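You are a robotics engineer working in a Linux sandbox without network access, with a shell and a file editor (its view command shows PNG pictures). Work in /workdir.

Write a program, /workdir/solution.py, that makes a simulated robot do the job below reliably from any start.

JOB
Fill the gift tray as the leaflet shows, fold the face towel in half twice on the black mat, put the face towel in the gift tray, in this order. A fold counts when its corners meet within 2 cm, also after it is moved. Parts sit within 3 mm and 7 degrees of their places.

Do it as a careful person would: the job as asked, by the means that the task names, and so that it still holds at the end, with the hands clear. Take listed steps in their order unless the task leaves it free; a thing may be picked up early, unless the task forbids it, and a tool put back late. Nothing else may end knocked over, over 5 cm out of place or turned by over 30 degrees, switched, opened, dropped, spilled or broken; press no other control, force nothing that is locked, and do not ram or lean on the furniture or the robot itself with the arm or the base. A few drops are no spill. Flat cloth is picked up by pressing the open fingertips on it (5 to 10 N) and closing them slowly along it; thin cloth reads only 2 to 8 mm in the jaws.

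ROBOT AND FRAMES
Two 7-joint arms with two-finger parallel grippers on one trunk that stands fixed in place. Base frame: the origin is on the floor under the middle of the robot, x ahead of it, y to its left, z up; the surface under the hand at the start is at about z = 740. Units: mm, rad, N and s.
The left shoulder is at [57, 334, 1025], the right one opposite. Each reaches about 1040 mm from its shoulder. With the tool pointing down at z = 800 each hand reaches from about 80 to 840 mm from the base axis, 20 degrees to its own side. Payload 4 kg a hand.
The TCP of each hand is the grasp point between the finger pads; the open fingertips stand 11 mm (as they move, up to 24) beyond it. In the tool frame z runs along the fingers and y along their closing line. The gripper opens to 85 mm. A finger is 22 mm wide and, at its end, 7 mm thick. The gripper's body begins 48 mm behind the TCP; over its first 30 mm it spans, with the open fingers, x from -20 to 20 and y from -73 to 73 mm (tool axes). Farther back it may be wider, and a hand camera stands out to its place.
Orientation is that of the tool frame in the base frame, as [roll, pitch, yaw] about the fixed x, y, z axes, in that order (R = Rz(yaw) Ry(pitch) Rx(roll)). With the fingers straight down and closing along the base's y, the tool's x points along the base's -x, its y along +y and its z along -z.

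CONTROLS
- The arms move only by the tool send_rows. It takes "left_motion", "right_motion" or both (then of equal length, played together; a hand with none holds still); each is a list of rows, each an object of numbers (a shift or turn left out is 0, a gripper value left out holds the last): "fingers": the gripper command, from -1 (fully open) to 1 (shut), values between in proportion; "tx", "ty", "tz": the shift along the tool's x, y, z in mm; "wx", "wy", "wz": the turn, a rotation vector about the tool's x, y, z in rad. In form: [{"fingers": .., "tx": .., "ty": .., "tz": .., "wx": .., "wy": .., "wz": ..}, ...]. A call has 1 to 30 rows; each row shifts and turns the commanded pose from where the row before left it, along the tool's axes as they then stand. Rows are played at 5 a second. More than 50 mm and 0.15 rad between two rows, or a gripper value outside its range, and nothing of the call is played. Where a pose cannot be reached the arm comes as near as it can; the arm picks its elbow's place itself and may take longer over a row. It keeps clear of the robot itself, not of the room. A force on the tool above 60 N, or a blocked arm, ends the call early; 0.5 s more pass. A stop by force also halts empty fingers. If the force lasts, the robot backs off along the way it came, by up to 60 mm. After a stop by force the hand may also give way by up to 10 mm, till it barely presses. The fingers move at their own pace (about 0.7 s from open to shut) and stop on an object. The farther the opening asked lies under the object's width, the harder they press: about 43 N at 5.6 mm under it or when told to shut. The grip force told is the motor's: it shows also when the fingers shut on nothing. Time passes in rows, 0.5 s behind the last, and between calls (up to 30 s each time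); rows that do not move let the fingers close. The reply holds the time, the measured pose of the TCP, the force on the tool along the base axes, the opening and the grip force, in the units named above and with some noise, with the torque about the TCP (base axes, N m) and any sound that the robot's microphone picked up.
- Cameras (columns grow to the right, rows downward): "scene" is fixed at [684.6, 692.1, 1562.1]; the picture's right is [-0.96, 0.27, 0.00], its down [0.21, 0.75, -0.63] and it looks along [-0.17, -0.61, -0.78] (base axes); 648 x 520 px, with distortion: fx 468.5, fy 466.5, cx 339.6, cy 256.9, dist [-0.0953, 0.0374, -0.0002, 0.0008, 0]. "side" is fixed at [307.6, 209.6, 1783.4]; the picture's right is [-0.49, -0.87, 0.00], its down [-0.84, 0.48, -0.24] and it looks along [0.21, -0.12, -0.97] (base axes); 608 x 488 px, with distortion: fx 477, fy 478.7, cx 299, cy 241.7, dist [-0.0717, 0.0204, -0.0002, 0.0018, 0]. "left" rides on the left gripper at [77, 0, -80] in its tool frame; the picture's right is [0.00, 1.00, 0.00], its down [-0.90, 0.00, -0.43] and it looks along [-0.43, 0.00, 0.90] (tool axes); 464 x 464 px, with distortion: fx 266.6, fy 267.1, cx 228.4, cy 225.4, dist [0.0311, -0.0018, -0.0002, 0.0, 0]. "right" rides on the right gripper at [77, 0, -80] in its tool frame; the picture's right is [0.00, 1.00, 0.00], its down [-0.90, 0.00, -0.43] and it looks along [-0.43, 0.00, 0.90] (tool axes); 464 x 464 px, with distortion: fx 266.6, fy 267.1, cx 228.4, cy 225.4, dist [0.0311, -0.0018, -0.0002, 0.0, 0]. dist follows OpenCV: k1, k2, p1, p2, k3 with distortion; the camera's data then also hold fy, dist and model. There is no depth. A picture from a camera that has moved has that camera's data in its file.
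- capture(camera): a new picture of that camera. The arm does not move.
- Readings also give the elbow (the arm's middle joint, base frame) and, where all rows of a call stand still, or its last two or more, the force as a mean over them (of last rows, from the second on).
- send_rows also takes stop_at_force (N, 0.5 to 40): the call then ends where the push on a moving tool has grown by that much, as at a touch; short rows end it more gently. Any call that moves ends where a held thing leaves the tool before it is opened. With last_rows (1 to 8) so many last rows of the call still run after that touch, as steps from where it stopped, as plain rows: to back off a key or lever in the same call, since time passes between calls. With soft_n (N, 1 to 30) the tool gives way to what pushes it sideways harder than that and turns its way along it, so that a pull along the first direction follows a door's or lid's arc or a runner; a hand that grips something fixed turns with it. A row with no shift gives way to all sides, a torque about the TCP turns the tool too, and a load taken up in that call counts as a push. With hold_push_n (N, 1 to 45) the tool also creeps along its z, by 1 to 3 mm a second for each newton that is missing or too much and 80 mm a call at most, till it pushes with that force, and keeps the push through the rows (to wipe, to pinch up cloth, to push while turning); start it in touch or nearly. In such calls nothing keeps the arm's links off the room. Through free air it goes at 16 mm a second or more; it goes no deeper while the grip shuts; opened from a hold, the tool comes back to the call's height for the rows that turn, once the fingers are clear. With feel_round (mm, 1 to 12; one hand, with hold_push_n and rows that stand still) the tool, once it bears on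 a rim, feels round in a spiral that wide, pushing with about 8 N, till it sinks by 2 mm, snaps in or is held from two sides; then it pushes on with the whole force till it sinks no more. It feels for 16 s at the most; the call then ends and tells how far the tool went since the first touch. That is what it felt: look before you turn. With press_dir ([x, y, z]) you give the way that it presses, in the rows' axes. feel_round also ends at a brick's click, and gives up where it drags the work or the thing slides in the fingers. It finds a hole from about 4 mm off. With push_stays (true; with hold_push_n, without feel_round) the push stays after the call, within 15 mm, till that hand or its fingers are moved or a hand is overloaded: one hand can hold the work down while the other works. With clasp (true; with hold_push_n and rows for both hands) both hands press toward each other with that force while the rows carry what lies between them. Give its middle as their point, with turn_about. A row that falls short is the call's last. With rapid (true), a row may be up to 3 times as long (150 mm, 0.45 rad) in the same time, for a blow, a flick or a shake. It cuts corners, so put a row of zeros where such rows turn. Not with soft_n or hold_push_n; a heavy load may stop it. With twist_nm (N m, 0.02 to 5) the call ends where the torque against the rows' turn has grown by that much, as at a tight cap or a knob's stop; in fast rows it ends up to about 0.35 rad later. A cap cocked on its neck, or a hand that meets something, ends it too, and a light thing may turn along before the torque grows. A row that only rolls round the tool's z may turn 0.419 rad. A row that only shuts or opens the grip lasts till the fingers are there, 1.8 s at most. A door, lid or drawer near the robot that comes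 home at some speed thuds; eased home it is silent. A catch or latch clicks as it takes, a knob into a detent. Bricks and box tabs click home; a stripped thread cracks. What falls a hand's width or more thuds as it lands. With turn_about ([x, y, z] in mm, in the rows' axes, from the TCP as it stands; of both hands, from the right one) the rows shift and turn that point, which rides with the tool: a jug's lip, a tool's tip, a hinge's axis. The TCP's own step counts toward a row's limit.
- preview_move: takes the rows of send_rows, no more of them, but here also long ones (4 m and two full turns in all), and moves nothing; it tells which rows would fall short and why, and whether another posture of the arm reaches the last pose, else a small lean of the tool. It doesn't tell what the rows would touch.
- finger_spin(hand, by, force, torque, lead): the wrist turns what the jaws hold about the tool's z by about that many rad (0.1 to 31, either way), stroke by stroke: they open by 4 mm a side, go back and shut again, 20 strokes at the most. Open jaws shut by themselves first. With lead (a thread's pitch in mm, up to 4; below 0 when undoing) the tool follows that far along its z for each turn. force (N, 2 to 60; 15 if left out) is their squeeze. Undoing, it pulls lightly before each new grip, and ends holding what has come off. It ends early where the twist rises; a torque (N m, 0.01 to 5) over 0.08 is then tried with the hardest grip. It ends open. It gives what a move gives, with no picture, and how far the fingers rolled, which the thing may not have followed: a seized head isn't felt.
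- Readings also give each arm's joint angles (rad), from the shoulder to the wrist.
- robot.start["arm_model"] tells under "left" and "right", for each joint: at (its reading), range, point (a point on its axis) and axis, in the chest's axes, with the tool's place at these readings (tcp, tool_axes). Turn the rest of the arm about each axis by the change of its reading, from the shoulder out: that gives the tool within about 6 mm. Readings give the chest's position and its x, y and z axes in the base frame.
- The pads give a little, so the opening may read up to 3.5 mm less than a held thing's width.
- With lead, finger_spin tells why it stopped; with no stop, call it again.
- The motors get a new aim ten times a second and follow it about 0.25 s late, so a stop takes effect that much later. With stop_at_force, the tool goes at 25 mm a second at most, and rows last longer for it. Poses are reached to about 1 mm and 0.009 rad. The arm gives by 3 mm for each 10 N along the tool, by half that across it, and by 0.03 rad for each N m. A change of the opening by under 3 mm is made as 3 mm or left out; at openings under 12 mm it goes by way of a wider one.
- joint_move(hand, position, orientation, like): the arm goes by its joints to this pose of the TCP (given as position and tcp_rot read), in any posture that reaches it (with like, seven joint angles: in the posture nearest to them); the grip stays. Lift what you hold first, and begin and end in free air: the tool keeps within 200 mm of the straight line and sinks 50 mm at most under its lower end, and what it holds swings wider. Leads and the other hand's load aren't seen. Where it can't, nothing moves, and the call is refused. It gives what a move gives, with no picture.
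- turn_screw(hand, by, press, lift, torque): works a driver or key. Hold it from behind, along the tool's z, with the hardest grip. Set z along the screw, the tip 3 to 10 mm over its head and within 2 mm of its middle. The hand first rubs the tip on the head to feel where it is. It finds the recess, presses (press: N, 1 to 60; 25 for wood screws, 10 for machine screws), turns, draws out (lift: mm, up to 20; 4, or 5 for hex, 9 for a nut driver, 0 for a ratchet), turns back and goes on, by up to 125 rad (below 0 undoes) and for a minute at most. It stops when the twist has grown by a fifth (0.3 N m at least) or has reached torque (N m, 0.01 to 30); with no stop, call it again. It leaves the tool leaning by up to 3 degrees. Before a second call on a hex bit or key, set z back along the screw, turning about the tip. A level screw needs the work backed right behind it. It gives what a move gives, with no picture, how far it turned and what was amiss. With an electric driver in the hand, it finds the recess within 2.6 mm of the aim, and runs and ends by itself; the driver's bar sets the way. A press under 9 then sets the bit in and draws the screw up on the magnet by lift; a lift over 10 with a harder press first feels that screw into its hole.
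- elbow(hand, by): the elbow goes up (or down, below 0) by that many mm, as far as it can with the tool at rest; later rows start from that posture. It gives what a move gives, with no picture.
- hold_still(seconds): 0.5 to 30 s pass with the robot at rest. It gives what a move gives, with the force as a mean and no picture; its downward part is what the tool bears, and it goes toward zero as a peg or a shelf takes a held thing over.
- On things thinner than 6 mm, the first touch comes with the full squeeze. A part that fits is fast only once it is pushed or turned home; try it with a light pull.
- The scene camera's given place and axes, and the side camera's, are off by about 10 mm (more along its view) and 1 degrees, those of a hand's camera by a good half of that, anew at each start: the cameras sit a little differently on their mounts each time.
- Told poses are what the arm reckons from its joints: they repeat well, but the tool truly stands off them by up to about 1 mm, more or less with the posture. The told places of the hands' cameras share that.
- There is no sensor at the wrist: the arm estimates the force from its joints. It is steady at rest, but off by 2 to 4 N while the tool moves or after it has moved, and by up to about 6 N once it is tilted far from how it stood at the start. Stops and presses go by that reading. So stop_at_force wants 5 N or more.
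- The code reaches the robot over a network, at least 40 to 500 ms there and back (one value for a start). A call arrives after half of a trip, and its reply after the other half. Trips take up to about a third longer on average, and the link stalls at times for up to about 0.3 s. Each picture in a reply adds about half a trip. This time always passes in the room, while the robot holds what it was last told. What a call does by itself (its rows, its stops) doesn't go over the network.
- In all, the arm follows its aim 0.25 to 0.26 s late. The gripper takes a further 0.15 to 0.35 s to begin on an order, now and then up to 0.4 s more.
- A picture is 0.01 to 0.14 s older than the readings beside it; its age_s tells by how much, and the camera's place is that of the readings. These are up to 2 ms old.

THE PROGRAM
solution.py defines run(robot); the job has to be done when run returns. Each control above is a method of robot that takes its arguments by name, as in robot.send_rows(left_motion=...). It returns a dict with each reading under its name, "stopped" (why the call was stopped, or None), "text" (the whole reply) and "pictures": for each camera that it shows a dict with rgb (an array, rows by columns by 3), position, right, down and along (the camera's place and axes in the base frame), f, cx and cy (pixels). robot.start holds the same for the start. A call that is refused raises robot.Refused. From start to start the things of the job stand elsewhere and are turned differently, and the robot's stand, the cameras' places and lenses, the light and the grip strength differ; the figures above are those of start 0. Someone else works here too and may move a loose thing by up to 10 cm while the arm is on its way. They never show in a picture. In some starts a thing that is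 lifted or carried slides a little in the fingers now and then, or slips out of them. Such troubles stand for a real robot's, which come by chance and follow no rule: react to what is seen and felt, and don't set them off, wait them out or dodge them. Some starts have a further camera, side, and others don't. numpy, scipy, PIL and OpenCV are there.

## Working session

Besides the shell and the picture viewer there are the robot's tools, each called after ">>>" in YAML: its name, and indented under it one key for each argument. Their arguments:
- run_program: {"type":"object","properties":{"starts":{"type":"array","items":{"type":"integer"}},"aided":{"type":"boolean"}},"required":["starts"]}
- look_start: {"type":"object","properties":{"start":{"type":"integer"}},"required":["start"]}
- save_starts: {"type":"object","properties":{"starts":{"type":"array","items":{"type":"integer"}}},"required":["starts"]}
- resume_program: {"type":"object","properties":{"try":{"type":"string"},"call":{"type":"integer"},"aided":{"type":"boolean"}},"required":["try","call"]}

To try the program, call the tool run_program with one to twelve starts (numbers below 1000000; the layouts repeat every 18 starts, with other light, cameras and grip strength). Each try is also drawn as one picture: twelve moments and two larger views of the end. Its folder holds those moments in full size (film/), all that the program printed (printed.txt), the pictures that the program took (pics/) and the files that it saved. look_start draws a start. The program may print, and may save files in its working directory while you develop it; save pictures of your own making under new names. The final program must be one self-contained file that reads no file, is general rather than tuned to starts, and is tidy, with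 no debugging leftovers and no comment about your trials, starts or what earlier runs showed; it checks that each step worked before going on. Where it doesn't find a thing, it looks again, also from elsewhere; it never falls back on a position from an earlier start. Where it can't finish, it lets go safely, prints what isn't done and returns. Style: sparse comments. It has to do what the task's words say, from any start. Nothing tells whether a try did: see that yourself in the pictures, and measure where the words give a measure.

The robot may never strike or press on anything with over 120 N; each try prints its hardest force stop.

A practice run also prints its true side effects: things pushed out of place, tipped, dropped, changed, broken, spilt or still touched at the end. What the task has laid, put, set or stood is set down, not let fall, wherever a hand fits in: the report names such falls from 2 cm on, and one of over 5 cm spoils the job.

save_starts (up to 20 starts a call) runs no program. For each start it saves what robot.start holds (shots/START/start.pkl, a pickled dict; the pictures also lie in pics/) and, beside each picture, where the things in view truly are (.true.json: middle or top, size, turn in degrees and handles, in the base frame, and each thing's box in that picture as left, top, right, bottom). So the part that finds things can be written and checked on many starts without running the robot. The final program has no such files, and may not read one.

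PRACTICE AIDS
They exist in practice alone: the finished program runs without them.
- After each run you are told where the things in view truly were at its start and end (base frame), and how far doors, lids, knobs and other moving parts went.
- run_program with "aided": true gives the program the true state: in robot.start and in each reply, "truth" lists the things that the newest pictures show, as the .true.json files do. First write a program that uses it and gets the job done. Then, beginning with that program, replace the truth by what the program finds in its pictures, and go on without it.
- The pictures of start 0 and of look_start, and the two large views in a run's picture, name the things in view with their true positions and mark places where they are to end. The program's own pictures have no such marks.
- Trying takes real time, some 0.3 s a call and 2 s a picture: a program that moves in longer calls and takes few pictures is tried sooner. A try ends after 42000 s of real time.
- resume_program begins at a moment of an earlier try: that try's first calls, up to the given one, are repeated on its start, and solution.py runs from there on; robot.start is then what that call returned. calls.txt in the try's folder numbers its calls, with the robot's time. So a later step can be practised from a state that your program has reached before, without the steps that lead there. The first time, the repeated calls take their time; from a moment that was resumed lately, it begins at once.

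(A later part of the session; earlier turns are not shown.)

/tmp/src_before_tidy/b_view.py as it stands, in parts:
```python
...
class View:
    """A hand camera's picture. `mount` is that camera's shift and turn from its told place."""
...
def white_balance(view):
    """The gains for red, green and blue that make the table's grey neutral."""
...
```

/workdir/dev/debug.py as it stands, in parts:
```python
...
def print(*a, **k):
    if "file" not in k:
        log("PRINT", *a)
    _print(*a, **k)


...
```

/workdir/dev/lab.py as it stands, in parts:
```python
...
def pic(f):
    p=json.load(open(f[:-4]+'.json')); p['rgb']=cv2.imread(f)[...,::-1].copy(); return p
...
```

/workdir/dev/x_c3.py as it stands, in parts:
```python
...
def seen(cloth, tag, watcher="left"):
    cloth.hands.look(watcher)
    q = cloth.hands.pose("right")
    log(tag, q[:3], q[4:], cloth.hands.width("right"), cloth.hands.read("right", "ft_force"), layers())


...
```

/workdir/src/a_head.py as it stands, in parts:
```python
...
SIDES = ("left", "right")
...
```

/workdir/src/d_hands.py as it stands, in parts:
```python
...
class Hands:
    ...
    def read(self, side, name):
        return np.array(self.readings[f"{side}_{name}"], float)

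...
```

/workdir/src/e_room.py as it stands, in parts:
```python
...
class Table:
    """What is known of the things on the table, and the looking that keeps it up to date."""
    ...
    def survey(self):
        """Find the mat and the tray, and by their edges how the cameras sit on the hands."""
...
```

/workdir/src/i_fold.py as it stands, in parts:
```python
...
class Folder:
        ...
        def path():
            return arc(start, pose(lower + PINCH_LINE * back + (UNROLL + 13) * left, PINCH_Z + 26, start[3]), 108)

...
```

>>> run_program:
  starts: [100,101,102,103,104,105,106,107,108,109,110,111]

```text
start 100: the program ran to its end; ended at 905 s after 371 calls; force stops 0; side effects: none; picture: runs/039_start100/film.png
truly, at the start (base frame, mm): gift tray middle [527.0, -235.0, 756.0], turned -165.0 degrees; face cream jar middle [409.0, 390.0, 762.0], turned -123.0 degrees; serum bottle middle [615.0, 351.0, 784.0], turned 48.0 degrees; wrapped soap middle [355.0, 311.0, 765.0], turned 82.0 degrees; lip balm middle [496.0, 352.0, 773.0], turned 157.0 degrees; roll-on perfume middle [707.0, 287.0, 780.0], turned -125.0 degrees; face towel middle [519.0, 146.0, 762.0], its own corners [[440.0, 136.0, 745.0], [519.0, 42.0, 749.0], [629.0, 239.0, 746.0], [433.0, 265.0, 745.0]], 35% lying open; black mat top [525.0, 80.0, 742.0], turned 90.0 degrees; gift tray top [519.0, -204.0, 747.0], turned 15.0 degrees; hook rack sign middle [445.0, 775.0, 766.0], turned -90.0 degrees; notched bar middle [380.0, 775.0, 749.0], turned -90.0 degrees; saddle hook middle [456.0, 575.0, 771.0], turned -90.0 degrees; saddle hook middle [456.0, 530.0, 771.0], turned -90.0 degrees; hook holder middle [477.0, 530.0, 760.0], turned -90.0 degrees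; saddle hook middle [456.0, 485.0, 771.0], turned -90.0 degrees; rack post middle [605.0, 575.0, 818.0], turned 90.0 degrees
truly, at the end (base frame, mm): gift tray middle [528.0, -235.0, 756.0], turned -165.0 degrees; face cream jar middle [624.0, -333.0, 774.0], turned 101.0 degrees; serum bottle middle [487.0, -370.0, 796.0], turned -91.0 degrees; wrapped soap middle [550.0, -352.0, 777.0], turned 15.0 degrees; lip balm middle [580.0, -344.0, 786.0], turned 22.0 degrees; roll-on perfume middle [520.0, -360.0, 792.0], turned 99.0 degrees; face towel middle [519.0, 146.0, 762.0], its own corners [[440.0, 136.0, 745.0], [519.0, 42.0, 749.0], [629.0, 239.0, 746.0], [433.0, 265.0, 745.0]], 35% lying open; black mat top [525.0, 80.0, 742.0], turned 90.0 degrees; gift tray top [520.0, -204.0, 747.0], turned 15.0 degrees; blue nail polish middle [522.0, -455.0, 774.0], turned -90.0 degrees; yellow nail polish middle [456.0, -455.0, 774.0], turned -90.0 degrees; beige foundation bottle middle [588.0, -455.0, 776.0], turned -90.0 degrees; teal nail polish middle [522.0, -520.0, 774.0], turned -90.0 degrees; lipstick cap middle [456.0, -520.0, 760.0], turned 90.0 degrees; green nail polish middle [588.0, -520.0, 774.0], turned -90.0 degrees; lipstick cap middle [390.0, -455.0, 760.0], turned 90.0 degrees
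face cream jar: the fingers did not close on it
serum bottle: it slipped out of the fingers
Stopped: the parts do not stay in their pockets. Not done: fill the gift tray; fold the face towel twice and put it in the gift tray; see that the gifts still sit in their pockets.

start 101: the program ran to its end; ended at 752 s after 353 calls; force stops 0; side effects: none; picture: runs/039_start101/film.png
truly, at the start (base frame, mm): gift tray middle [585.0, -238.0, 757.0], turned -12.0 degrees; face cream jar middle [740.0, 304.0, 762.0], turned 93.0 degrees; serum bottle middle [622.0, 272.0, 784.0], turned -59.0 degrees; wrapped soap middle [477.0, 293.0, 765.0], turned -137.0 degrees; lip balm middle [390.0, 252.0, 773.0], turned -176.0 degrees; roll-on perfume middle [674.0, 287.0, 780.0], turned 87.0 degrees; face towel middle [578.0, 121.0, 761.0], its own corners [[500.0, 136.0, 745.0], [549.0, 25.0, 748.0], [707.0, 187.0, 746.0], [473.0, 151.0, 771.0]], 30% lying open; black mat top [575.0, 30.0, 742.0], turned 90.0 degrees; gift tray top [578.0, -269.0, 746.0], turned 168.0 degrees; saddle hook middle [506.0, 435.0, 771.0], turned -90.0 degrees; saddle hook middle [506.0, 480.0, 771.0], turned -90.0 degrees; rack post middle [655.0, 455.0, 818.0], turned 90.0 degrees; hook holder middle [527.0, 480.0, 760.0], turned -90.0 degrees; yellow nail polish middle [506.0, -505.0, 774.0], turned -90.0 degrees; blue nail polish middle [572.0, -505.0, 774.0], turned -90.0 degrees; lipstick cap middle [440.0, -505.0, 760.0], turned 90.0 degrees
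truly, at the end (base frame, mm): gift tray middle [585.0, -237.0, 757.0], turned -12.0 degrees; face cream jar middle [544.0, -108.0, 776.0], turned -70.0 degrees; serum bottle middle [683.0, -138.0, 798.0], turned 137.0 degrees; wrapped soap middle [619.0, -124.0, 779.0], turned 167.0 degrees; lip balm middle [587.0, -117.0, 787.0], turned 21.0 degrees; roll-on perfume middle [649.0, -130.0, 794.0], turned -76.0 degrees; face towel middle [580.0, -268.0, 759.0], its own corners [[512.0, -349.0, 754.0], [512.0, -341.0, 750.0], [501.0, -326.0, 772.0], [508.0, -345.0, 761.0]], 27% lying open; black mat top [575.0, 30.0, 742.0], turned 90.0 degrees; gift tray top [578.0, -269.0, 747.0], turned 168.0 degrees; saddle hook middle [506.0, 525.0, 771.0], turned -90.0 degrees; saddle hook middle [506.0, 480.0, 771.0], turned -90.0 degrees; saddle hook middle [506.0, 435.0, 771.0], turned -90.0 degrees; hook holder middle [527.0, 480.0, 760.0], turned -90.0 degrees; gift tray leaflet middle [904.0, -91.0, 873.0], turned -86.0 degrees; rack post middle [655.0, 525.0, 818.0], turned 90.0 degrees; rack post middle [655.0, 455.0, 818.0], turned 90.0 degrees
Done.

start 102: the program ran to its end; ended at 1688 s after 691 calls; force stops 0; side effects: none; picture: runs/039_start102/film.png
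truly, at the start (base frame, mm): gift tray middle [400.0, -268.0, 757.0], turned -171.0 degrees; face cream jar middle [485.0, 308.0, 762.0], turned -137.0 degrees; serum bottle middle [298.0, 220.0, 784.0], turned 176.0 degrees; wrapped soap middle [428.0, 223.0, 765.0], turned 134.0 degrees; lip balm middle [673.0, 164.0, 773.0], turned 19.0 degrees; roll-on perfume middle [355.0, 245.0, 780.0], turned -149.0 degrees; face towel middle [414.0, 48.0, 762.0], its own corners [[325.0, 41.0, 745.0], [392.0, -51.0, 747.0], [558.0, 99.0, 751.0], [331.0, 55.0, 781.0]], 32% lying open; black mat top [425.0, -20.0, 742.0], turned 90.0 degrees; gift tray top [395.0, -236.0, 747.0], turned 9.0 degrees; rack post middle [505.0, 405.0, 818.0], turned 90.0 degrees; saddle hook middle [356.0, 385.0, 771.0], turned -90.0 degrees; gift tray leaflet middle [776.0, -87.0, 873.0], turned -100.0 degrees; beige foundation bottle middle [488.0, -555.0, 776.0], turned -90.0 degrees; cream foundation bottle middle [554.0, -555.0, 776.0], turned -90.0 degrees; blue nail polish middle [422.0, -555.0, 774.0], turned -90.0 degrees; saddle hook middle [356.0, 430.0, 771.0], turned -90.0 degrees
truly, at the end (base frame, mm): gift tray middle [400.0, -268.0, 757.0], turned -171.0 degrees; face cream jar middle [486.0, -374.0, 774.0], turned 84.0 degrees; serum bottle middle [346.0, -398.0, 796.0], turned 20.0 degrees; wrapped soap middle [411.0, -387.0, 777.0], turned 9.0 degrees; lip balm middle [443.0, -381.0, 786.0], turned -113.0 degrees; roll-on perfume middle [381.0, -391.0, 792.0], turned 64.0 degrees; face towel middle [396.0, -236.0, 760.0], its own corners [[436.0, -140.0, 761.0], [428.0, -141.0, 780.0], [434.0, -143.0, 752.0], [426.0, -140.0, 755.0]], 26% lying open; black mat top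 [425.0, -20.0, 742.0], turned 90.0 degrees; gift tray top [395.0, -236.0, 747.0], turned 9.0 degrees; blue nail polish middle [422.0, -555.0, 774.0], turned -90.0 degrees; beige foundation bottle middle [488.0, -555.0, 776.0], turned -90.0 degrees; yellow nail polish middle [356.0, -555.0, 774.0], turned -90.0 degrees; cream foundation bottle middle [554.0, -555.0, 776.0], turned -90.0 degrees; teal nail polish middle [422.0, -620.0, 774.0], turned -90.0 degrees; lipstick cap middle [290.0, -555.0, 760.0], turned 90.0 degrees; green nail polish middle [488.0, -620.0, 774.0], turned -90.0 degrees
face cream jar: it slipped out of the fingers
serum bottle: it slipped out of the fingers
serum bottle: it slipped out of the fingers
serum bottle: it slipped out of the fingers
face towel: it slipped out of the fingers
Done.

start 103: the program ran to its end; ended at 511 s after 264 calls; force stops 0; side effects: none; picture: runs/039_start103/film.png
truly, at the start (base frame, mm): gift tray middle [568.0, -149.0, 756.0], turned -139.0 degrees; face cream jar middle [534.0, 403.0, 762.0], turned -168.0 degrees; serum bottle middle [838.0, 413.0, 784.0], turned -102.0 degrees; wrapped soap middle [685.0, 433.0, 765.0], turned -159.0 degrees; lip balm middle [735.0, 391.0, 773.0], turned 120.0 degrees; roll-on perfume middle [671.0, 366.0, 780.0], turned 76.0 degrees; face towel middle [570.0, 196.0, 762.0], its own corners [[504.0, 183.0, 745.0], [570.0, 92.0, 749.0], [685.0, 296.0, 746.0], [464.0, 242.0, 755.0]], 33% lying open; black mat top [575.0, 130.0, 742.0], turned 90.0 degrees; gift tray top [546.0, -124.0, 747.0], turned 41.0 degrees; lipstick cap middle [440.0, -405.0, 760.0], turned 90.0 degrees; saddle hook middle [506.0, 535.0, 771.0], turned -90.0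 degrees; yellow nail polish middle [506.0, -405.0, 774.0], turned -90.0 degrees; blue nail polish middle [572.0, -405.0, 774.0], turned -90.0 degrees; saddle hook middle [506.0, 580.0, 771.0], turned -90.0 degrees; rack post middle [655.0, 555.0, 818.0], turned 90.0 degrees; beige foundation bottle middle [638.0, -405.0, 776.0], turned -90.0 degrees
truly, at the end (base frame, mm): gift tray middle [567.0, -149.0, 756.0], turned -140.0 degrees; face cream jar middle [694.0, -196.0, 775.0], turned -66.0 degrees; serum bottle middle [457.0, 78.0, 756.0], turned -71.0 degrees; wrapped soap middle [637.0, -246.0, 778.0], turned 41.0 degrees; lip balm middle [661.0, -225.0, 786.0], turned 7.0 degrees; roll-on perfume middle [614.0, -266.0, 793.0], turned -26.0 degrees; face towel middle [570.0, 196.0, 762.0], its own corners [[504.0, 183.0, 745.0], [570.0, 92.0, 749.0], [685.0, 296.0, 746.0], [464.0, 242.0, 755.0]], 33% lying open; black mat top [575.0, 130.0, 742.0], turned 90.0 degrees; gift tray top [546.0, -125.0, 747.0], turned 40.0 degrees; yellow nail polish middle [506.0, -405.0, 774.0], turned -90.0 degrees; blue nail polish middle [572.0, -405.0, 774.0], turned -90.0 degrees; lipstick cap middle [440.0, -405.0, 760.0], turned 90.0 degrees; beige foundation bottle middle [638.0, -405.0, 776.0], turned -90.0 degrees; saddle hook middle [506.0, 535.0, 771.0], turned -90.0 degrees; cream foundation bottle middle [704.0, -405.0, 776.0], turned -90.0 degrees; lipstick cap middle [506.0, -470.0, 760.0], turned 90.0 degrees
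face cream jar: it slipped out of the fingers
wrapped soap: it slipped out of the fingers
serum bottle: it slipped out of the fingers
serum bottle: the left hand fell short of its aim
serum bottle: the left hand fell short of its aim
serum bottle: the left hand fell short of its aim
serum bottle: the left hand fell short of its aim
serum bottle: the left hand fell short of its aim
serum bottle: the left hand fell short of its aim
serum bottle: the left hand fell short of its aim
serum bottle: the left hand fell short of its aim
serum bottle: the left hand fell short of its aim
serum bottle: the left hand fell short of its aim
serum bottle: the left hand fell short of its aim
serum bottle: the left hand fell short of its aim
serum bottle: the left hand fell short of its aim
serum bottle: the left hand fell short of its aim
serum bottle: the left hand fell short of its aim
serum bottle: the left hand fell short of its aim
serum bottle: the left hand fell short of its aim
serum bottle: the left hand fell short of its aim
serum bottle: the left hand fell short of its aim
serum bottle: the left hand fell short of its aim
serum bottle: the left hand fell short of its aim
serum bottle: the left hand fell short of its aim
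Stopped: the serum bottle does not come to sit in its pocket. Not done: fill the gift tray; fold the face towel twice and put it in the gift tray; see that the gifts still sit in their pockets.

start 104: the program ran to its end; ended at 822 s after 377 calls; force stops 0; side effects: none; picture: runs/039_start104/film.png
truly, at the start (base frame, mm): gift tray middle [454.0, -187.0, 757.0], turned 143.0 degrees; face cream jar middle [773.0, 272.0, 762.0], turned -2.0 degrees; serum bottle middle [651.0, 352.0, 784.0], turned 66.0 degrees; wrapped soap middle [514.0, 362.0, 765.0], turned -25.0 degrees; lip balm middle [437.0, 340.0, 773.0], turned 6.0 degrees; roll-on perfume middle [282.0, 352.0, 780.0], turned -56.0 degrees; face towel middle [431.0, 173.0, 763.0], its own corners [[375.0, 150.0, 745.0], [455.0, 73.0, 747.0], [508.0, 297.0, 746.0], [366.0, 129.0, 769.0]], 30% lying open; black mat top [425.0, 80.0, 742.0], turned 90.0 degrees; gift tray top [474.0, -161.0, 747.0], turned -37.0 degrees; gift tray leaflet middle [754.0, -19.0, 873.0], turned -86.0 degrees; rack post middle [505.0, 505.0, 818.0], turned 90.0 degrees; saddle hook middle [356.0, 485.0, 771.0], turned -90.0 degrees; saddle hook middle [356.0, 530.0, 771.0], turned -90.0 degrees; rack post middle [505.0, 575.0, 818.0], turned 90.0 degrees; cream foundation bottle middle [554.0, -455.0, 776.0], turned -90.0 degrees; beige foundation bottle middle [488.0, -455.0, 776.0], turned -90.0 degrees
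truly, at the end (base frame, mm): gift tray middle [455.0, -186.0, 757.0], turned 143.0 degrees; face cream jar middle [436.0, -321.0, 774.0], turned -115.0 degrees; serum bottle middle [323.0, -236.0, 797.0], turned 44.0 degrees; wrapped soap middle [377.0, -275.0, 778.0], turned -38.0 degrees; lip balm middle [402.0, -294.0, 786.0], turned -16.0 degrees; roll-on perfume middle [352.0, -256.0, 793.0], turned -78.0 degrees; face towel middle [478.0, -158.0, 761.0], its own corners [[575.0, -127.0, 751.0], [568.0, -120.0, 756.0], [574.0, -127.0, 765.0], [567.0, -119.0, 768.0]], 25% lying open; black mat top [425.0, 80.0, 742.0], turned 90.0 degrees; gift tray top [474.0, -160.0, 747.0], turned -37.0 degrees; yellow nail polish middle [356.0, -455.0, 774.0], turned -90.0 degrees; lipstick cap middle [290.0, -455.0, 760.0], turned 90.0 degrees; blue nail polish middle [422.0, -455.0, 774.0], turned -90.0 degrees; beige foundation bottle middle [488.0, -455.0, 776.0], turned -90.0 degrees; lipstick cap middle [356.0, -520.0, 760.0], turned 90.0 degrees; lipstick cap middle [290.0, -520.0, 760.0], turned 90.0 degrees; teal nail polish middle [422.0, -520.0, 774.0], turned -90.0 degrees
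face towel: it slipped out of the fingers
Done.

start 105: the program ran to its end; ended at 824 s after 371 calls; force stops 0; side effects: none; picture: runs/039_start105/film.png
truly, at the start (base frame, mm): gift tray middle [464.0, -342.0, 756.0], turned 143.0 degrees; face cream jar middle [728.0, 226.0, 762.0], turned 47.0 degrees; serum bottle middle [515.0, 223.0, 784.0], turned -65.0 degrees; wrapped soap middle [350.0, 235.0, 765.0], turned 15.0 degrees; lip balm middle [449.0, 215.0, 773.0], turned -22.0 degrees; roll-on perfume middle [665.0, 137.0, 780.0], turned -144.0 degrees; face towel middle [409.0, 45.0, 760.0], its own corners [[344.0, -9.0, 745.0], [453.0, -49.0, 748.0], [486.0, 183.0, 746.0], [285.0, 39.0, 758.0]], 35% lying open; black mat top [475.0, -20.0, 742.0], turned 90.0 degrees; gift tray top [484.0, -316.0, 746.0], turned -37.0 degrees; beige foundation bottle middle [538.0, -555.0, 776.0], turned -90.0 degrees; hook rack sign middle [395.0, 675.0, 766.0], turned -90.0 degrees; cream foundation bottle middle [604.0, -555.0, 776.0], turned -90.0 degrees; rack post middle [555.0, 475.0, 818.0], turned 90.0 degrees; saddle hook middle [406.0, 475.0, 771.0], turned -90.0 degrees; blue nail polish middle [472.0, -555.0, 774.0], turned -90.0 degrees; hook rack base middle [515.0, 675.0, 751.0], turned -90.0 degrees
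truly, at the end (base frame, mm): gift tray middle [466.0, -339.0, 756.0], turned 143.0 degrees; face cream jar middle [448.0, -474.0, 774.0], turned 19.0 degrees; serum bottle middle [333.0, -389.0, 796.0], turned -71.0 degrees; wrapped soap middle [388.0, -428.0, 777.0], turned -37.0 degrees; lip balm middle [412.0, -447.0, 786.0], turned -28.0 degrees; roll-on perfume middle [362.0, -410.0, 792.0], turned -151.0 degrees; face towel middle [481.0, -317.0, 760.0], its own corners [[572.0, -283.0, 753.0], [570.0, -274.0, 756.0], [576.0, -271.0, 760.0], [572.0, -275.0, 772.0]], 26% lying open; black mat top [475.0, -20.0, 742.0], turned 90.0 degrees; gift tray top [485.0, -313.0, 747.0], turned -37.0 degrees; lipstick cap middle [340.0, -555.0, 760.0], turned 90.0 degrees; yellow nail polish middle [406.0, -555.0, 774.0], turned -90.0 degrees; blue nail polish middle [472.0, -555.0, 774.0], turned -90.0 degrees; lipstick cap middle [340.0, -620.0, 760.0], turned 90.0 degrees; lipstick cap middle [406.0, -620.0, 760.0], turned 90.0 degrees; teal nail polish middle [472.0, -620.0, 774.0], turned -90.0 degrees; beige foundation bottle middle [538.0, -555.0, 776.0], turned -90.0 degrees
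Done.

start 106: the program ran to its end; ended at 96 s after 63 calls; force stops 0; side effects: none; picture: runs/039_start106/film.png
truly, at the start (base frame, mm): gift tray middle [570.0, -228.0, 757.0], turned -61.0 degrees; face cream jar middle [594.0, 322.0, 762.0], turned -95.0 degrees; serum bottle middle [511.0, 304.0, 784.0], turned -103.0 degrees; wrapped soap middle [458.0, 260.0, 765.0], turned -87.0 degrees; lip balm middle [831.0, 121.0, 773.0], turned 26.0 degrees; roll-on perfume middle [758.0, 291.0, 780.0], turned -74.0 degrees; face towel middle [516.0, 129.0, 762.0], its own corners [[455.0, 99.0, 745.0], [545.0, 30.0, 748.0], [590.0, 262.0, 744.0], [420.0, 95.0, 784.0]], 31% lying open; black mat top [575.0, 30.0, 742.0], turned 90.0 degrees; gift tray top [542.0, -244.0, 746.0], turned 119.0 degrees; saddle hook middle [506.0, 435.0, 771.0], turned -90.0 degrees; blue nail polish middle [572.0, -505.0, 774.0], turned -90.0 degrees; lipstick cap middle [440.0, -505.0, 760.0], turned 90.0 degrees; saddle hook middle [506.0, 480.0, 771.0], turned -90.0 degrees; beige foundation bottle middle [638.0, -505.0, 776.0], turned -90.0 degrees
truly, at the end (base frame, mm): gift tray middle [570.0, -228.0, 757.0], turned -61.0 degrees; face cream jar middle [594.0, 322.0, 762.0], turned -95.0 degrees; serum bottle middle [511.0, 304.0, 784.0], turned -103.0 degrees; wrapped soap middle [458.0, 260.0, 765.0], turned -87.0 degrees; lip balm middle [831.0, 121.0, 773.0], turned 26.0 degrees; roll-on perfume middle [758.0, 291.0, 780.0], turned -74.0 degrees; face towel middle [516.0, 129.0, 762.0], its own corners [[455.0, 99.0, 745.0], [545.0, 30.0, 748.0], [590.0, 262.0, 744.0], [420.0, 95.0, 784.0]], 31% lying open; black mat top [575.0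, 30.0, 742.0], turned 90.0 degrees; gift tray top [542.0, -244.0, 746.0], turned 119.0 degrees; beige foundation bottle middle [638.0, -505.0, 776.0], turned -90.0 degrees; rack post middle [655.0, 455.0, 818.0], turned 90.0 degrees; cream foundation bottle middle [704.0, -505.0, 776.0], turned -90.0 degrees; blue nail polish middle [572.0, -505.0, 774.0], turned -90.0 degrees; gift tray leaflet middle [960.0, -87.0, 873.0], turned -90.0 degrees; yellow nail polish middle [506.0, -505.0, 774.0], turned -90.0 degrees; rack post middle [655.0, 525.0, 818.0], turned 90.0 degrees
Stopped: the mat or the tray is not to be seen. Not done: find the mat and the gift tray; fill the gift tray; fold the face towel twice and put it in the gift tray; see that the gifts still sit in their pockets.

start 107: the program ran to its end; ended at 733 s after 330 calls; force stops 0; side effects: none; picture: runs/039_start107/film.png
truly, at the start (base frame, mm): gift tray middle [540.0, -208.0, 756.0], turned 25.0 degrees; face cream jar middle [602.0, 366.0, 762.0], turned -135.0 degrees; serum bottle middle [483.0, 310.0, 784.0], turned -101.0 degrees; wrapped soap middle [344.0, 351.0, 765.0], turned -128.0 degrees; lip balm middle [432.0, 372.0, 773.0], turned -58.0 degrees; roll-on perfume middle [429.0, 331.0, 780.0], turned -93.0 degrees; face towel middle [476.0, 131.0, 760.0], its own corners [[386.0, 110.0, 745.0], [469.0, 24.0, 746.0], [600.0, 224.0, 746.0], [364.0, 168.0, 760.0]], 35% lying open; black mat top [525.0, 80.0, 742.0], turned 90.0 degrees; gift tray top [554.0, -237.0, 746.0], turned -155.0 degrees; saddle hook middle [456.0, 485.0, 771.0], turned -90.0 degrees; rack post middle [605.0, 505.0, 818.0], turned 90.0 degrees; saddle hook middle [456.0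, 530.0, 771.0], turned -90.0 degrees; hook holder middle [477.0, 530.0, 760.0], turned -90.0 degrees; rack post middle [605.0, 575.0, 818.0], turned 90.0 degrees; saddle hook middle [456.0, 575.0, 771.0], turned -90.0 degrees; yellow nail polish middle [456.0, -455.0, 774.0], turned -90.0 degrees
truly, at the end (base frame, mm): gift tray middle [541.0, -211.0, 756.0], turned 24.0 degrees; face cream jar middle [432.0, -131.0, 776.0], turned 101.0 degrees; serum bottle middle [561.0, -72.0, 798.0], turned 134.0 degrees; wrapped soap middle [500.0, -100.0, 779.0], turned -155.0 degrees; lip balm middle [472.0, -113.0, 788.0], turned 177.0 degrees; roll-on perfume middle [529.0, -87.0, 794.0], turned 143.0 degrees; face towel middle [559.0, -245.0, 758.0], its own corners [[542.0, -346.0, 748.0], [546.0, -344.0, 754.0], [540.0, -346.0, 760.0], [539.0, -336.0, 768.0]], 26% lying open; black mat top [525.0, 80.0, 742.0], turned 90.0 degrees; gift tray top [555.0, -240.0, 746.0], turned -156.0 degrees; saddle hook middle [456.0, 530.0, 771.0], turned -90.0 degrees; saddle hook middle [456.0, 485.0, 771.0], turned -90.0 degrees; saddle hook middle [456.0, 575.0, 771.0], turned -90.0 degrees; rack post middle [605.0, 505.0, 818.0], turned 90.0 degrees; hook holder middle [477.0, 530.0, 760.0], turned -90.0 degrees; rack post middle [605.0, 575.0, 818.0], turned 90.0 degrees; blue nail polish middle [522.0, -455.0, 774.0], turned -90.0 degrees
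face cream jar: the fingers did not close on it
Done.

start 108: the program ran to its end; ended at 769 s after 372 calls; force stops 0; side effects: none; picture: runs/039_start108/film.png
truly, at the start (base frame, mm): gift tray middle [573.0, -137.0, 757.0], turned -176.0 degrees; face cream jar middle [689.0, 401.0, 762.0], turned -8.0 degrees; serum bottle middle [845.0, 311.0, 784.0], turned 141.0 degrees; wrapped soap middle [486.0, 378.0, 765.0], turned -40.0 degrees; lip balm middle [420.0, 386.0, 773.0], turned 75.0 degrees; roll-on perfume middle [836.0, 421.0, 780.0], turned -174.0 degrees; face towel middle [643.0, 217.0, 760.0], its own corners [[579.0, 207.0, 745.0], [629.0, 109.0, 747.0], [777.0, 289.0, 743.0], [529.0, 328.0, 745.0]], 41% lying open; black mat top [575.0, 130.0, 742.0], turned 90.0 degrees; gift tray top [571.0, -104.0, 747.0], turned 4.0 degrees; saddle hook middle [506.0, 535.0, 771.0], turned -90.0 degrees; yellow nail polish middle [506.0, -405.0, 774.0], turned -90.0 degrees; blue nail polish middle [572.0, -405.0, 774.0], turned -90.0 degrees; gift tray leaflet middle [872.0, 38.0, 873.0], turned -87.0 degrees; beige foundation bottle middle [638.0, -405.0, 776.0], turned -90.0 degrees; saddle hook middle [506.0, 580.0, 771.0], turned -90.0 degrees; cream foundation bottle middle [704.0, -405.0, 776.0], turned -90.0 degrees
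truly, at the end (base frame, mm): gift tray middle [573.0, -136.0, 757.0], turned -176.0 degrees; face cream jar middle [649.0, -249.0, 774.0], turned -138.0 degrees; serum bottle middle [508.0, -260.0, 796.0], turned -28.0 degrees; wrapped soap middle [574.0, -255.0, 777.0], turned -176.0 degrees; lip balm middle [605.0, -253.0, 786.0], turned -71.0 degrees; roll-on perfume middle [543.0, -257.0, 792.0], turned 35.0 degrees; face towel middle [569.0, -101.0, 760.0], its own corners [[624.0, -17.0, 751.0], [616.0, -11.0, 755.0], [623.0, -12.0, 763.0], [611.0, -12.0, 768.0]], 26% lying open; black mat top [575.0, 130.0, 742.0], turned 90.0 degrees; gift tray top [571.0, -104.0, 747.0], turned 4.0 degrees; blue nail polish middle [572.0, -405.0, 774.0], turned -90.0 degrees; beige foundation bottle middle [638.0, -405.0, 776.0], turned -90.0 degrees; yellow nail polish middle [506.0, -405.0, 774.0], turned -90.0 degrees; cream foundation bottle middle [704.0, -405.0, 776.0], turned -90.0 degrees; teal nail polish middle [572.0, -470.0, 774.0], turned -90.0 degrees; green nail polish middle [638.0, -470.0, 774.0], turned -90.0 degrees; lipstick cap middle [440.0, -405.0, 760.0], turned 90.0 degrees
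face cream jar: it slipped out of the fingers
Done.

start 109: the program ran to its end; ended at 1017 s after 452 calls; force stops 0; side effects: none; picture: runs/039_start109/film.png
truly, at the start (base frame, mm): gift tray middle [627.0, -392.0, 755.0], turned -93.0 degrees; face cream jar middle [612.0, 232.0, 762.0], turned -157.0 degrees; serum bottle middle [798.0, 262.0, 784.0], turned -156.0 degrees; wrapped soap middle [728.0, 224.0, 765.0], turned 98.0 degrees; lip balm middle [519.0, 206.0, 773.0], turned -70.0 degrees; roll-on perfume middle [757.0, 167.0, 780.0], turned -138.0 degrees; face towel middle [545.0, 12.0, 760.0], its own corners [[479.0, -6.0, 745.0], [544.0, -94.0, 747.0], [674.0, 88.0, 747.0], [426.0, 71.0, 747.0]], 36% lying open; black mat top [575.0, -20.0, 742.0], turned 90.0 degrees; gift tray top [594.0, -391.0, 745.0], turned 87.0 degrees; hook rack sign middle [495.0, 675.0, 766.0], turned -90.0 degrees; notched bar middle [430.0, 675.0, 749.0], turned -90.0 degrees; saddle hook middle [506.0, 475.0, 771.0], turned -90.0 degrees; saddle hook middle [506.0, 430.0, 771.0], turned -90.0 degrees; hook rack base middle [615.0, 675.0, 751.0], turned -90.0 degrees; hook holder middle [528.0, 430.0, 760.0], turned -90.0 degrees; rack post middle [655.0, 475.0, 818.0], turned 90.0 degrees
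truly, at the end (base frame, mm): gift tray middle [626.0, -394.0, 755.0], turned -93.0 degrees; face cream jar middle [748.0, -335.0, 774.0], turned 37.0 degrees; serum bottle middle [740.0, -476.0, 796.0], turned -47.0 degrees; wrapped soap middle [744.0, -409.0, 777.0], turned -92.0 degrees; lip balm middle [745.0, -379.0, 785.0], turned 62.0 degrees; roll-on perfume middle [742.0, -441.0, 792.0], turned -11.0 degrees; face towel middle [596.0, -393.0, 757.0], its own corners [[514.0, -329.0, 748.0], [510.0, -339.0, 754.0], [508.0, -343.0, 762.0], [516.0, -338.0, 769.0]], 26% lying open; black mat top [575.0, -20.0, 742.0], turned 90.0 degrees; gift tray top [593.0, -392.0, 745.0], turned 87.0 degrees; cream foundation bottle middle [704.0, -555.0, 776.0], turned -90.0 degrees; brown foundation bottle middle [704.0, -620.0, 776.0], turned -90.0 degrees; beige foundation bottle middle [638.0, -555.0, 776.0], turned -90.0 degrees; green nail polish middle [638.0, -620.0, 774.0], turned -90.0 degrees; lipstick cap middle [704.0, -685.0, 760.0], turned 90.0 degrees; blue nail polish middle [572.0, -555.0, 774.0], turned -90.0 degrees; orange lipstick middle [638.0, -685.0, 772.0], turned -90.0 degrees
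face cream jar: it slipped out of the fingers
wrapped soap: the left hand fell short of its aim
Done.

start 110: the program ran to its end; ended at 1385 s after 743 calls; force stops 0; side effects: none; picture: runs/039_start110/film.png
truly, at the start (base frame, mm): gift tray middle [440.0, -274.0, 757.0], turned -68.0 degrees; face cream jar middle [258.0, 226.0, 762.0], turned 107.0 degrees; serum bottle middle [610.0, 88.0, 784.0], turned 80.0 degrees; wrapped soap middle [486.0, 246.0, 765.0], turned -91.0 degrees; lip balm middle [695.0, 143.0, 773.0], turned -59.0 degrees; roll-on perfume middle [684.0, 216.0, 780.0], turned -34.0 degrees; face towel middle [419.0, 46.0, 761.0], its own corners [[342.0, 9.0, 745.0], [441.0, -55.0, 748.0], [524.0, 168.0, 746.0], [299.0, 73.0, 745.0]], 36% lying open; black mat top [425.0, -20.0, 742.0], turned 90.0 degrees; gift tray top [410.0, -286.0, 746.0], turned 112.0 degrees; rack post middle [505.0, 475.0, 818.0], turned 90.0 degrees; hook rack base middle [465.0, 675.0, 751.0], turned -90.0 degrees; hook rack sign middle [345.0, 675.0, 766.0], turned -90.0 degrees; saddle hook middle [356.0, 475.0, 771.0], turned -90.0 degrees; saddle hook middle [356.0, 430.0, 771.0], turned -90.0 degrees; rack post middle [505.0, 405.0, 818.0], turned 90.0 degrees; notched bar middle [280.0, 675.0, 749.0], turned -90.0 degrees
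truly, at the end (base frame, mm): gift tray middle [440.0, -274.0, 757.0], turned -68.0 degrees; face cream jar middle [156.0, -77.0, 67.0], turned 63.0 degrees; serum bottle middle [610.0, 88.0, 784.0], turned 80.0 degrees; wrapped soap middle [486.0, 246.0, 765.0], turned -91.0 degrees; lip balm middle [695.0, 143.0, 773.0], turned -59.0 degrees; roll-on perfume middle [684.0, 216.0, 780.0], turned -34.0 degrees; face towel middle [416.0, 47.0, 759.0], its own corners [[338.0, -4.0, 745.0], [443.0, -56.0, 748.0], [524.0, 169.0, 747.0], [282.0, 100.0, 745.0]], 41% lying open; black mat top [425.0, -20.0, 742.0], turned 90.0 degrees; gift tray top [410.0, -286.0, 746.0], turned 112.0 degrees; saddle hook middle [356.0, 385.0, 771.0], turned -90.0 degrees; saddle hook middle [356.0, 430.0, 771.0], turned -90.0 degrees; rack post middle [505.0, 405.0, 818.0], turned 90.0 degrees; hook holder middle [377.0, 430.0, 760.0], turned -90.0 degrees; saddle hook middle [356.0, 475.0, 771.0], turned -90.0 degrees; rack post middle [505.0, 475.0, 818.0], turned 90.0 degrees; yellow nail polish middle [356.0, -555.0, 774.0], turned -90.0 degrees
face cream jar: it slipped out of the fingers
face cream jar: it is not to be seen
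face cream jar: it is not to be seen
face cream jar: it is not to be seen
face cream jar: it is not to be seen
face cream jar: it is not to be seen
face cream jar: it is not to be seen
face cream jar: it is not to be seen
face cream jar: it is not to be seen
face cream jar: it is not to be seen
face cream jar: it is not to be seen
face cream jar: it is not to be seen
face cream jar: it is not to be seen
face cream jar: it is not to be seen
face cream jar: it is not to be seen
face cream jar: it is not to be seen
face cream jar: it is not to be seen
face cream jar: it is not to be seen
face cream jar: it is not to be seen
face cream jar: it is not to be seen
face cream jar: it is not to be seen
face cream jar: it is not to be seen
face cream jar: it is not to be seen
face cream jar: it is not to be seen
Stopped: the face cream jar does not come to sit in its pocket. Not done: fill the gift tray; fold the face towel twice and put it in the gift tray; see that the gifts still sit in their pockets.

start 111: the program ran to its end; ended at 777 s after 385 calls; force stops 0; side effects: none; picture: runs/039_start111/film.png
truly, at the start (base frame, mm): gift tray middle [522.0, -100.0, 757.0], turned 176.0 degrees; face cream jar middle [550.0, 367.0, 762.0], turned 24.0 degrees; serum bottle middle [709.0, 163.0, 784.0], turned -111.0 degrees; wrapped soap middle [411.0, 393.0, 765.0], turned -135.0 degrees; lip balm middle [492.0, 439.0, 773.0], turned 109.0 degrees; roll-on perfume middle [660.0, 388.0, 780.0], turned -154.0 degrees; face towel middle [542.0, 227.0, 764.0], its own corners [[480.0, 208.0, 745.0], [559.0, 125.0, 747.0], [629.0, 344.0, 746.0], [463.0, 192.0, 790.0]], 30% lying open; black mat top [525.0, 130.0, 742.0], turned 90.0 degrees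; gift tray top [524.0, -67.0, 747.0], turned -4.0 degrees; saddle hook middle [456.0, 535.0, 771.0], turned -90.0 degrees; rack post middle [605.0, 555.0, 818.0], turned 90.0 degrees; saddle hook middle [456.0, 580.0, 771.0], turned -90.0 degrees; hook holder middle [478.0, 580.0, 760.0], turned -90.0 degrees; saddle hook middle [456.0, 625.0, 771.0], turned -90.0 degrees; rack post middle [605.0, 625.0, 818.0], turned 90.0 degrees; blue nail polish middle [522.0, -405.0, 774.0], turned -90.0 degrees
truly, at the end (base frame, mm): gift tray middle [522.0, -97.0, 757.0], turned 177.0 degrees; face cream jar middle [583.0, -220.0, 774.0], turned 36.0 degrees; serum bottle middle [441.0, -212.0, 797.0], turned -110.0 degrees; wrapped soap middle [507.0, -215.0, 777.0], turned 176.0 degrees; lip balm middle [538.0, -217.0, 786.0], turned 120.0 degrees; roll-on perfume middle [476.0, -213.0, 792.0], turned -142.0 degrees; face towel middle [525.0, -64.0, 760.0], its own corners [[586.0, 17.0, 769.0], [590.0, 20.0, 761.0], [581.0, 22.0, 756.0], [584.0, 14.0, 751.0]], 26% lying open; black mat top [525.0, 130.0, 742.0], turned 90.0 degrees; gift tray top [524.0, -65.0, 747.0], turned -3.0 degrees; blue nail polish middle [522.0, -405.0, 774.0], turned -90.0 degrees; yellow nail polish middle [456.0, -405.0, 774.0], turned -90.0 degrees; beige foundation bottle middle [588.0, -405.0, 776.0], turned -90.0 degrees; lipstick cap middle [390.0, -405.0, 760.0], turned 90.0 degrees; cream foundation bottle middle [654.0, -405.0, 776.0], turned -90.0 degrees; teal nail polish middle [522.0, -470.0, 774.0], turned -90.0 degrees; lipstick cap middle [456.0, -470.0, 760.0], turned 90.0 degrees
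wrapped soap: it slipped out of the fingers
serum bottle: it slipped out of the fingers
Done.
```

```bash
cd /workdir && cat dev/lab.py && ls runs/039_start106 runs/039_start106/pics | head -60 && ls dev
```

```text
import glob,json,os,pickle,sys,time
from itertools import combinations
for _f in sorted(glob.glob('/workdir/src/*.py')): exec(open(_f).read())
exec(open('/workdir/dev/debug.py').read()); _D['offline']=True; print=_print
np.set_printoptions(precision=2,suppress=True,linewidth=200)
def pic(f):
    p=json.load(open(f[:-4]+'.json')); p['rgb']=cv2.imread(f)[...,::-1].copy(); return p
def views(run,side,mount,sel=None,**k):
    fs=[f for f in sorted(glob.glob(f'{run}/pics/*_{side}.png')) if not os.path.basename(f).startswith('000')]
    return [View(pic(f),mount,**k) for f in (fs if sel is None else [fs[i] for i in sel])]
def bgr(v): return (np.clip(v.rgb[...,::-1],0,1)*255).astype(np.uint8)
def sheet(ims,cols,name='a'):
    h=max(i.shape[0] for i in ims); w=max(i.shape[1] for i in ims)
    ims=[cv2.copyMakeBorder(i if i.ndim==3 else cv2.cvtColor(i,8),0,h-i.shape[0],0,w-i.shape[1],0) for i in ims]
    while len(ims)%cols: ims.append(np.zeros_like(ims[0]))
    cv2.imwrite(f'/workdir/view/{name}.png',np.vstack([np.hstack(ims[i:i+cols]) for i in range(0,len(ims),cols)]))
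def true_tray(T):
    t=T['gift tray']; c=np.array(t['centre']); y=np.deg2rad(t['yaw'])+PI/2
    if heading(y)@(c[:2]-T['gift tray_top']['top'][:2])<0: y+=PI
    return pose(c[:2],c[2]+15,y)
def shots(run):
    S=[json.loads(l) for l in open(glob.glob(f'/workdir/runs/{run}')[0]+'/shots.jsonl')]
    d=glob.glob(f'/workdir/runs/{run}')[0]
    fs=[f for f in sorted(glob.glob(d+'/pics/*.png'),key=lambda f:int(os.path.basename(f).split('_')[0])) if not os.path.basename(f).startswith('000')]
    fs=fs[-len(S):]
    for s,f in zip(S,fs): s['file']=f; s['hand']=np.array(s['hand'])
    return S
_G={}
def gain_of(s):
    d=os.path.dirname(s['file']); k=(d,s['side'])
    if k not in _G:
        fs=sorted((f for f in glob.glob(f"{d}/*_{s['side']}.png") if not os.path.basename(f).startswith('000')),key=lambda f:int(os.path.basename(f).split('_')[0]))
        _G[k]=white_balance(View(pic(fs[0]),np.zeros(6),85.0)) if s['side']!='scene' else 1.0
    return _G[k]
def view_of(s,mount=None): return View(pic(s['file']),np.array(s['mount']) if mount is None else mount,s['width'],gain_of(s))
def rot(im): return cv2.rotate(im,cv2.ROTATE_180)
def tag(im,t): cv2.putText(im,t,(3,14),0,0.5,(0,0,255),1,cv2.LINE_AA); return im
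def draw_outline(v,o,truth=None,size=464):
    k=size/464; im=cv2.resize(rot(bgr(v)),(size,size),interpolation=cv2.INTER_AREA)
    P=lambda xy,z=CLOTH_Z: np.round((463-v.project(flat(xy,z)))*k).astype(int)
    if o is not None:
      for p,s in zip(P(o.points[::2]),o.seen[::2]): cv2.circle(im,tuple(p),0,(0,160,0) if s else (255,0,255),-1)
      for c in o.corners():
        if c.flaw<9:
            p=P(c.place); cv2.line(im,tuple(p),tuple(P(c.place+c.inward*21)),(255,0,0),1); cv2.putText(im,f'{c.flaw:.1f}',tuple(p+[4,-4]),0,0.42,(255,255,0),1,cv2.LINE_AA)
    if truth and 'face towel' in truth:
        for i,c in enumerate(truth['face towel']['own_corners']):
            p=P(np.array(c[:2]),c[2]); cv2.circle(im,tuple(p),3,(0,0,255),1); cv2.putText(im,'ABCD'[i],tuple(p+[-12,12]),0,0.4,(0,0,255),1,cv2.LINE_AA)
    return im
runs/039_start106:
calls.txt
film
film.png
pics
printed.txt
solution.py

runs/039_start106/pics:
000_left.json
000_left.png
000_right.json
000_right.png
000_scene.json
000_scene.png
000_side.json
000_side.png
002_left.json
002_left.png
003_right.json
003_right.png
005_left.json
005_left.png
006_right.json
006_right.png
009_left.json
009_left.png
010_right.json
010_right.png
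012_left.json
012_left.png
013_right.json
013_right.png
016_left.json
016_left.png
017_right.json
017_right.png
021_left.json
021_left.png
022_right.json
022_right.png
025_left.json
025_left.png
026_right.json
026_right.png
028_left.json
028_left.png
029_right.json
029_right.png
032_left.json
032_left.png
033_right.json
033_right.png
036_left.json
036_left.png
037_right.json
037_right.png
041_left.json
041_left.png
042_right.json
base.py
car.py
cyc.py
debug.py
ed.py
exp.py
folds.py
lab.py
mk.sh
sheet.py
state.py
summ.py
t_at.py
t_close.py
t_col.py
t_cr.py
t_crop.py
t_e.py
t_fin.py
t_find.py
t_flip.py
t_ft.py
t_grip.py
t_h.py
t_hang.py
t_hue.py
t_lab.py
t_lay.py
t_lb.py
t_mat.py
t_mock.py
t_ov.py
t_raw.py
t_s.py
t_s58.py
t_see.py
t_seg.py
t_side.py
t_spot.py
t_st.py
t_tail.py
t_tray.py
t_tw.py
t_unroll.py
t_wb.py
t_wr.py
t_zoom.py
vis.py
x_c2.py
x_c3.py
x_carry.py
x_cycle.py
x_drop.py
x_fill.py
x_flip.py
x_pinch.py
x_state.py
x_t1.py
x_t2.py
x_t3.py
x_t4.py
x_t5.py
```

View /workdir/runs/039_start106/film.png

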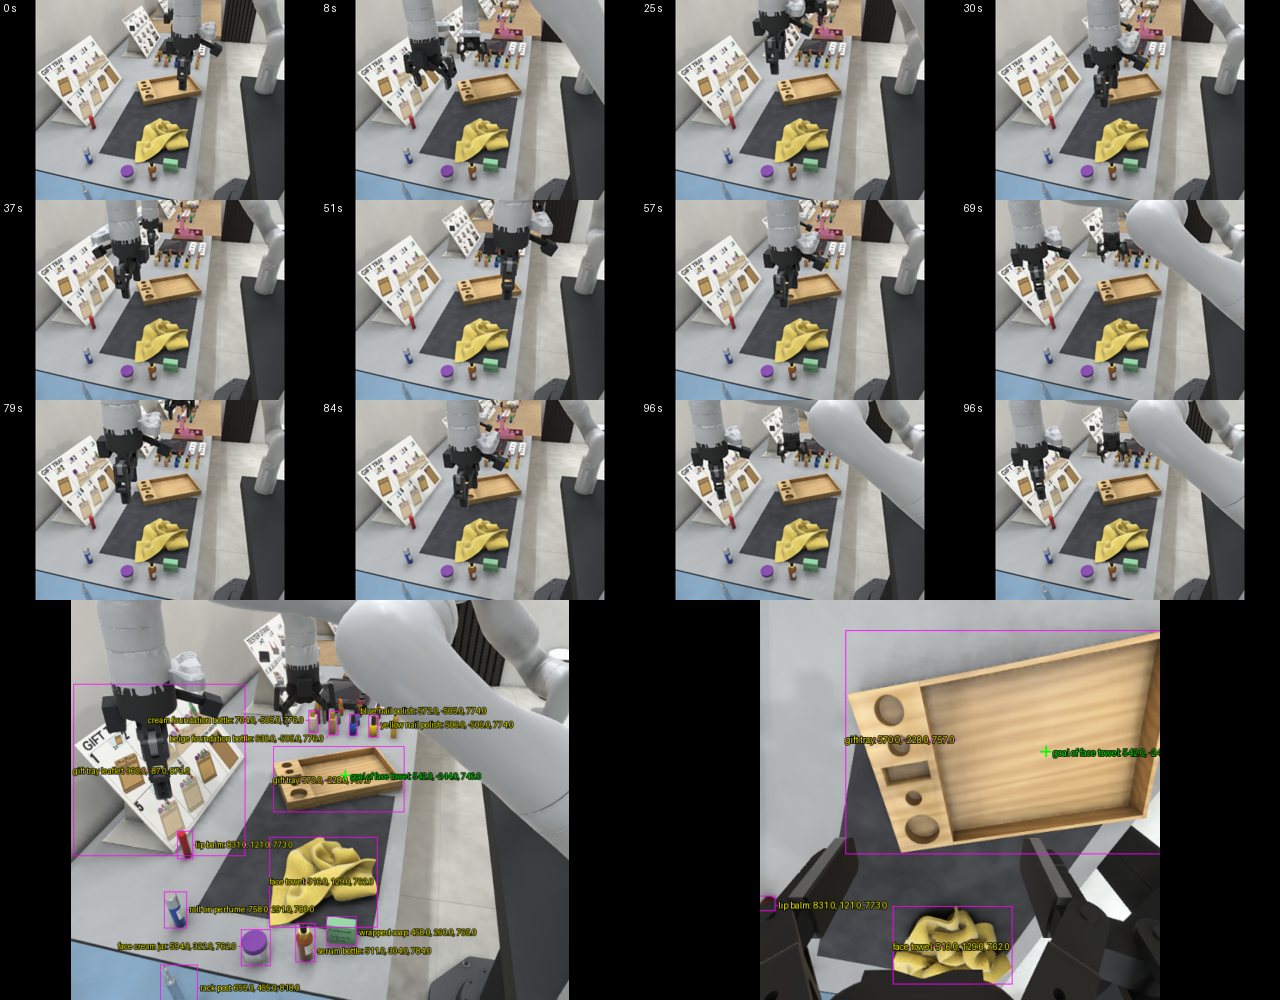

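```bash
cd /workdir && head -12 runs/039_start106/calls.txt | cut -c1-300; cat runs/039_start106/pics/006_right.json; cat > dev/t_cal.py <<'EOF'
exec(open('/workdir/dev/lab.py').read())
def files(run,side):
    d=glob.glob(f'/workdir/runs/{run}')[0]
    return sorted((f for f in glob.glob(f"{d}/pics/*_{side}.png") if not os.path.basename(f).startswith('000')),key=lambda f:int(os.path.basename(f).split('_')[0]))
class Replay(Hands):
    def __init__(s,run):
        s.f={k:files(run,k) for k in SIDES}; s.mount={k:np.zeros(6) for k in SIDES}; s.gain={}; s.seen={k:[] for k in SIDES}
    def travel(s,*a,**k): pass
    def holds(s,side): return False
    def look(s,side):
        t=pic(s.f[side].pop(0)),s.mount[side],85.
        if side not in s.gain: s.gain[side]=white_balance(View(*t))
        s.seen[side].append(View(*t,s.gain[side])); return s.seen[side][-1]
if __name__=='__main__':
  for run in sys.argv[1:]:
    h=Replay(run); t=Table(h); t.spot_parts=lambda v:None
    print(run)
    try: t.survey()
    except Exception as e: print(e)
EOF
python dev/t_cal.py 039_start1{00..11}
```

```text
1 1.6 s send_rows
2 1.7 s capture
3 1.8 s capture
4 4.5 s send_rows
5 4.6 s capture
6 4.7 s capture
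7 7.9 s send_rows
8 8.0 s capture
9 8.2 s capture
10 11.4 s send_rows
11 11.5 s capture
12 11.6 s capture
{"position": [562.3, -212.0, 1070.7], "right": [-0.1145, 0.9934, -0.0039], "down": [0.8964, 0.105, 0.4307], "along": [0.4283, 0.0459, -0.9025], "f": 266.6, "cx": 228.4, "cy": 225.4, "fy": 267.1, "dist": [0.0311, -0.0018, -0.0002, 0.0, 0], "model": "radial", "age_s": 0.041}039_start100
   0.0 calibrated [525.41  79.63 742.     0.    -0.    -0.  ] [ 526.9  -236.05  771.5     4.98   -0.      0.01] 0.96 0.88 [ 1.36 -1.65 -6.26  0.01  0.   -0.  ] [ 0.21 -3.57 -1.71  0.   -0.01 -0.  ]
039_start101
   0.0 calibrated [574.65  30.58 741.99   0.    -0.     0.  ] [ 584.68 -236.77  771.5     1.34   -0.      0.01] 0.9 0.89 [ 6.97  7.36 -4.74  0.01  0.01 -0.  ] [ 6.51 -2.47  2.57 -0.   -0.01 -0.  ]
039_start102
   0.0 calibrated [426.59 -20.67 742.     0.     0.    -0.  ] [ 400.78 -269.11  771.5     4.88    0.      0.01] 0.73 0.9 [ 1.03  2.84  7.29 -0.02  0.01 -0.  ] [ 2.53  3.64  3.11 -0.    0.    0.  ]
039_start103
   0.0 calibrated [575.55 130.49 741.99   0.    -0.    -0.  ] [ 567.37 -149.93  771.5     5.43   -0.      0.01] 0.89 0.92 [ 3.62 -0.61 -9.68 -0.01 -0.01 -0.01] [-0.66 -5.55  3.2   0.01  0.01  0.  ]
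039_start104
   0.0 calibrated [425.28  79.8  742.     0.     0.    -0.  ] [ 453.94 -187.48  771.5     4.06    0.      0.01] 0.93 0.91 [ 3.69  5.03 13.48 -0.    0.   -0.01] [-3.59 -0.3  -9.24 -0.    0.    0.01]
039_start105
   0.0 calibrated [474.8  -20.34 742.    -0.     0.     0.  ] [ 463.61 -340.9   771.5     4.07    0.      0.01] 0.86 0.9 [ 2.45  2.66 -3.77 -0.    0.01 -0.  ] [-0.7   5.82  4.78 -0.   -0.    0.  ]
039_start106
   0.0 calibrated [574.86  30.03 741.99   0.    -0.    -0.  ] [ 566.46 -236.53  771.5     0.5     0.02    0.02] 0.93 0.37 [  2.72   1.87 -10.42   0.     0.    -0.01] [-1.88 -9.04 -7.76  0.02 -0.01 -0.01]
   0.0 calibrated [574.7   30.05 742.     0.    -0.    -0.  ] [ 569.46 -227.57  771.5     0.5    -0.      0.01] 0.89 0.86 [  3.     1.2  -10.47   0.     0.    -0.01] [ 7.98  0.96 -3.14 -0.   -0.01 -0.  ]
039_start107
   0.0 calibrated [525.37  79.49 742.     0.    -0.    -0.  ] [ 540.7  -208.54  771.5     2.      0.      0.  ] 0.86 0.86 [-2.3   0.09 -0.64 -0.   -0.01 -0.  ] [ 2.4   0.03  0.61 -0.    0.    0.  ]
039_start108
   0.0 calibrated [572.97 127.93 742.    -0.     0.    -0.  ] [ 573.65 -137.23  771.5     4.78    0.      0.01] 0.9 0.87 [-6.73 -5.31 -0.32  0.   -0.   -0.01] [ 3.42  2.52 14.46 -0.   -0.    0.  ]
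039_start109
   0.0 calibrated [576.17 -20.08 741.99  -0.    -0.     0.  ] [ 628.05 -393.48  770.      6.24    0.      0.  ] 0.85 0.88 [ 2.82 -4.99 -5.3   0.01  0.01  0.01] [ 3.71 -0.7   1.08  0.    0.    0.  ]
039_start110
   0.0 calibrated [424.72 -20.65 742.     0.    -0.     0.  ] [ 440.44 -272.05  771.5     0.38   -0.      0.01] 0.86 0.86 [ 4.37 -4.73 -7.15 -0.    0.    0.  ] [ -0.83   3.42 -11.48  -0.     0.    -0.01]
039_start111
   0.0 calibrated [525.69 130.36 742.     0.     0.     0.  ] [ 522.88 -100.13  771.5     4.64    0.      0.02] 0.83 0.91 [ 1.92  0.04 10.26 -0.01 -0.    0.02] [-1.08  2.89  2.93 -0.   -0.01 -0.01]
```

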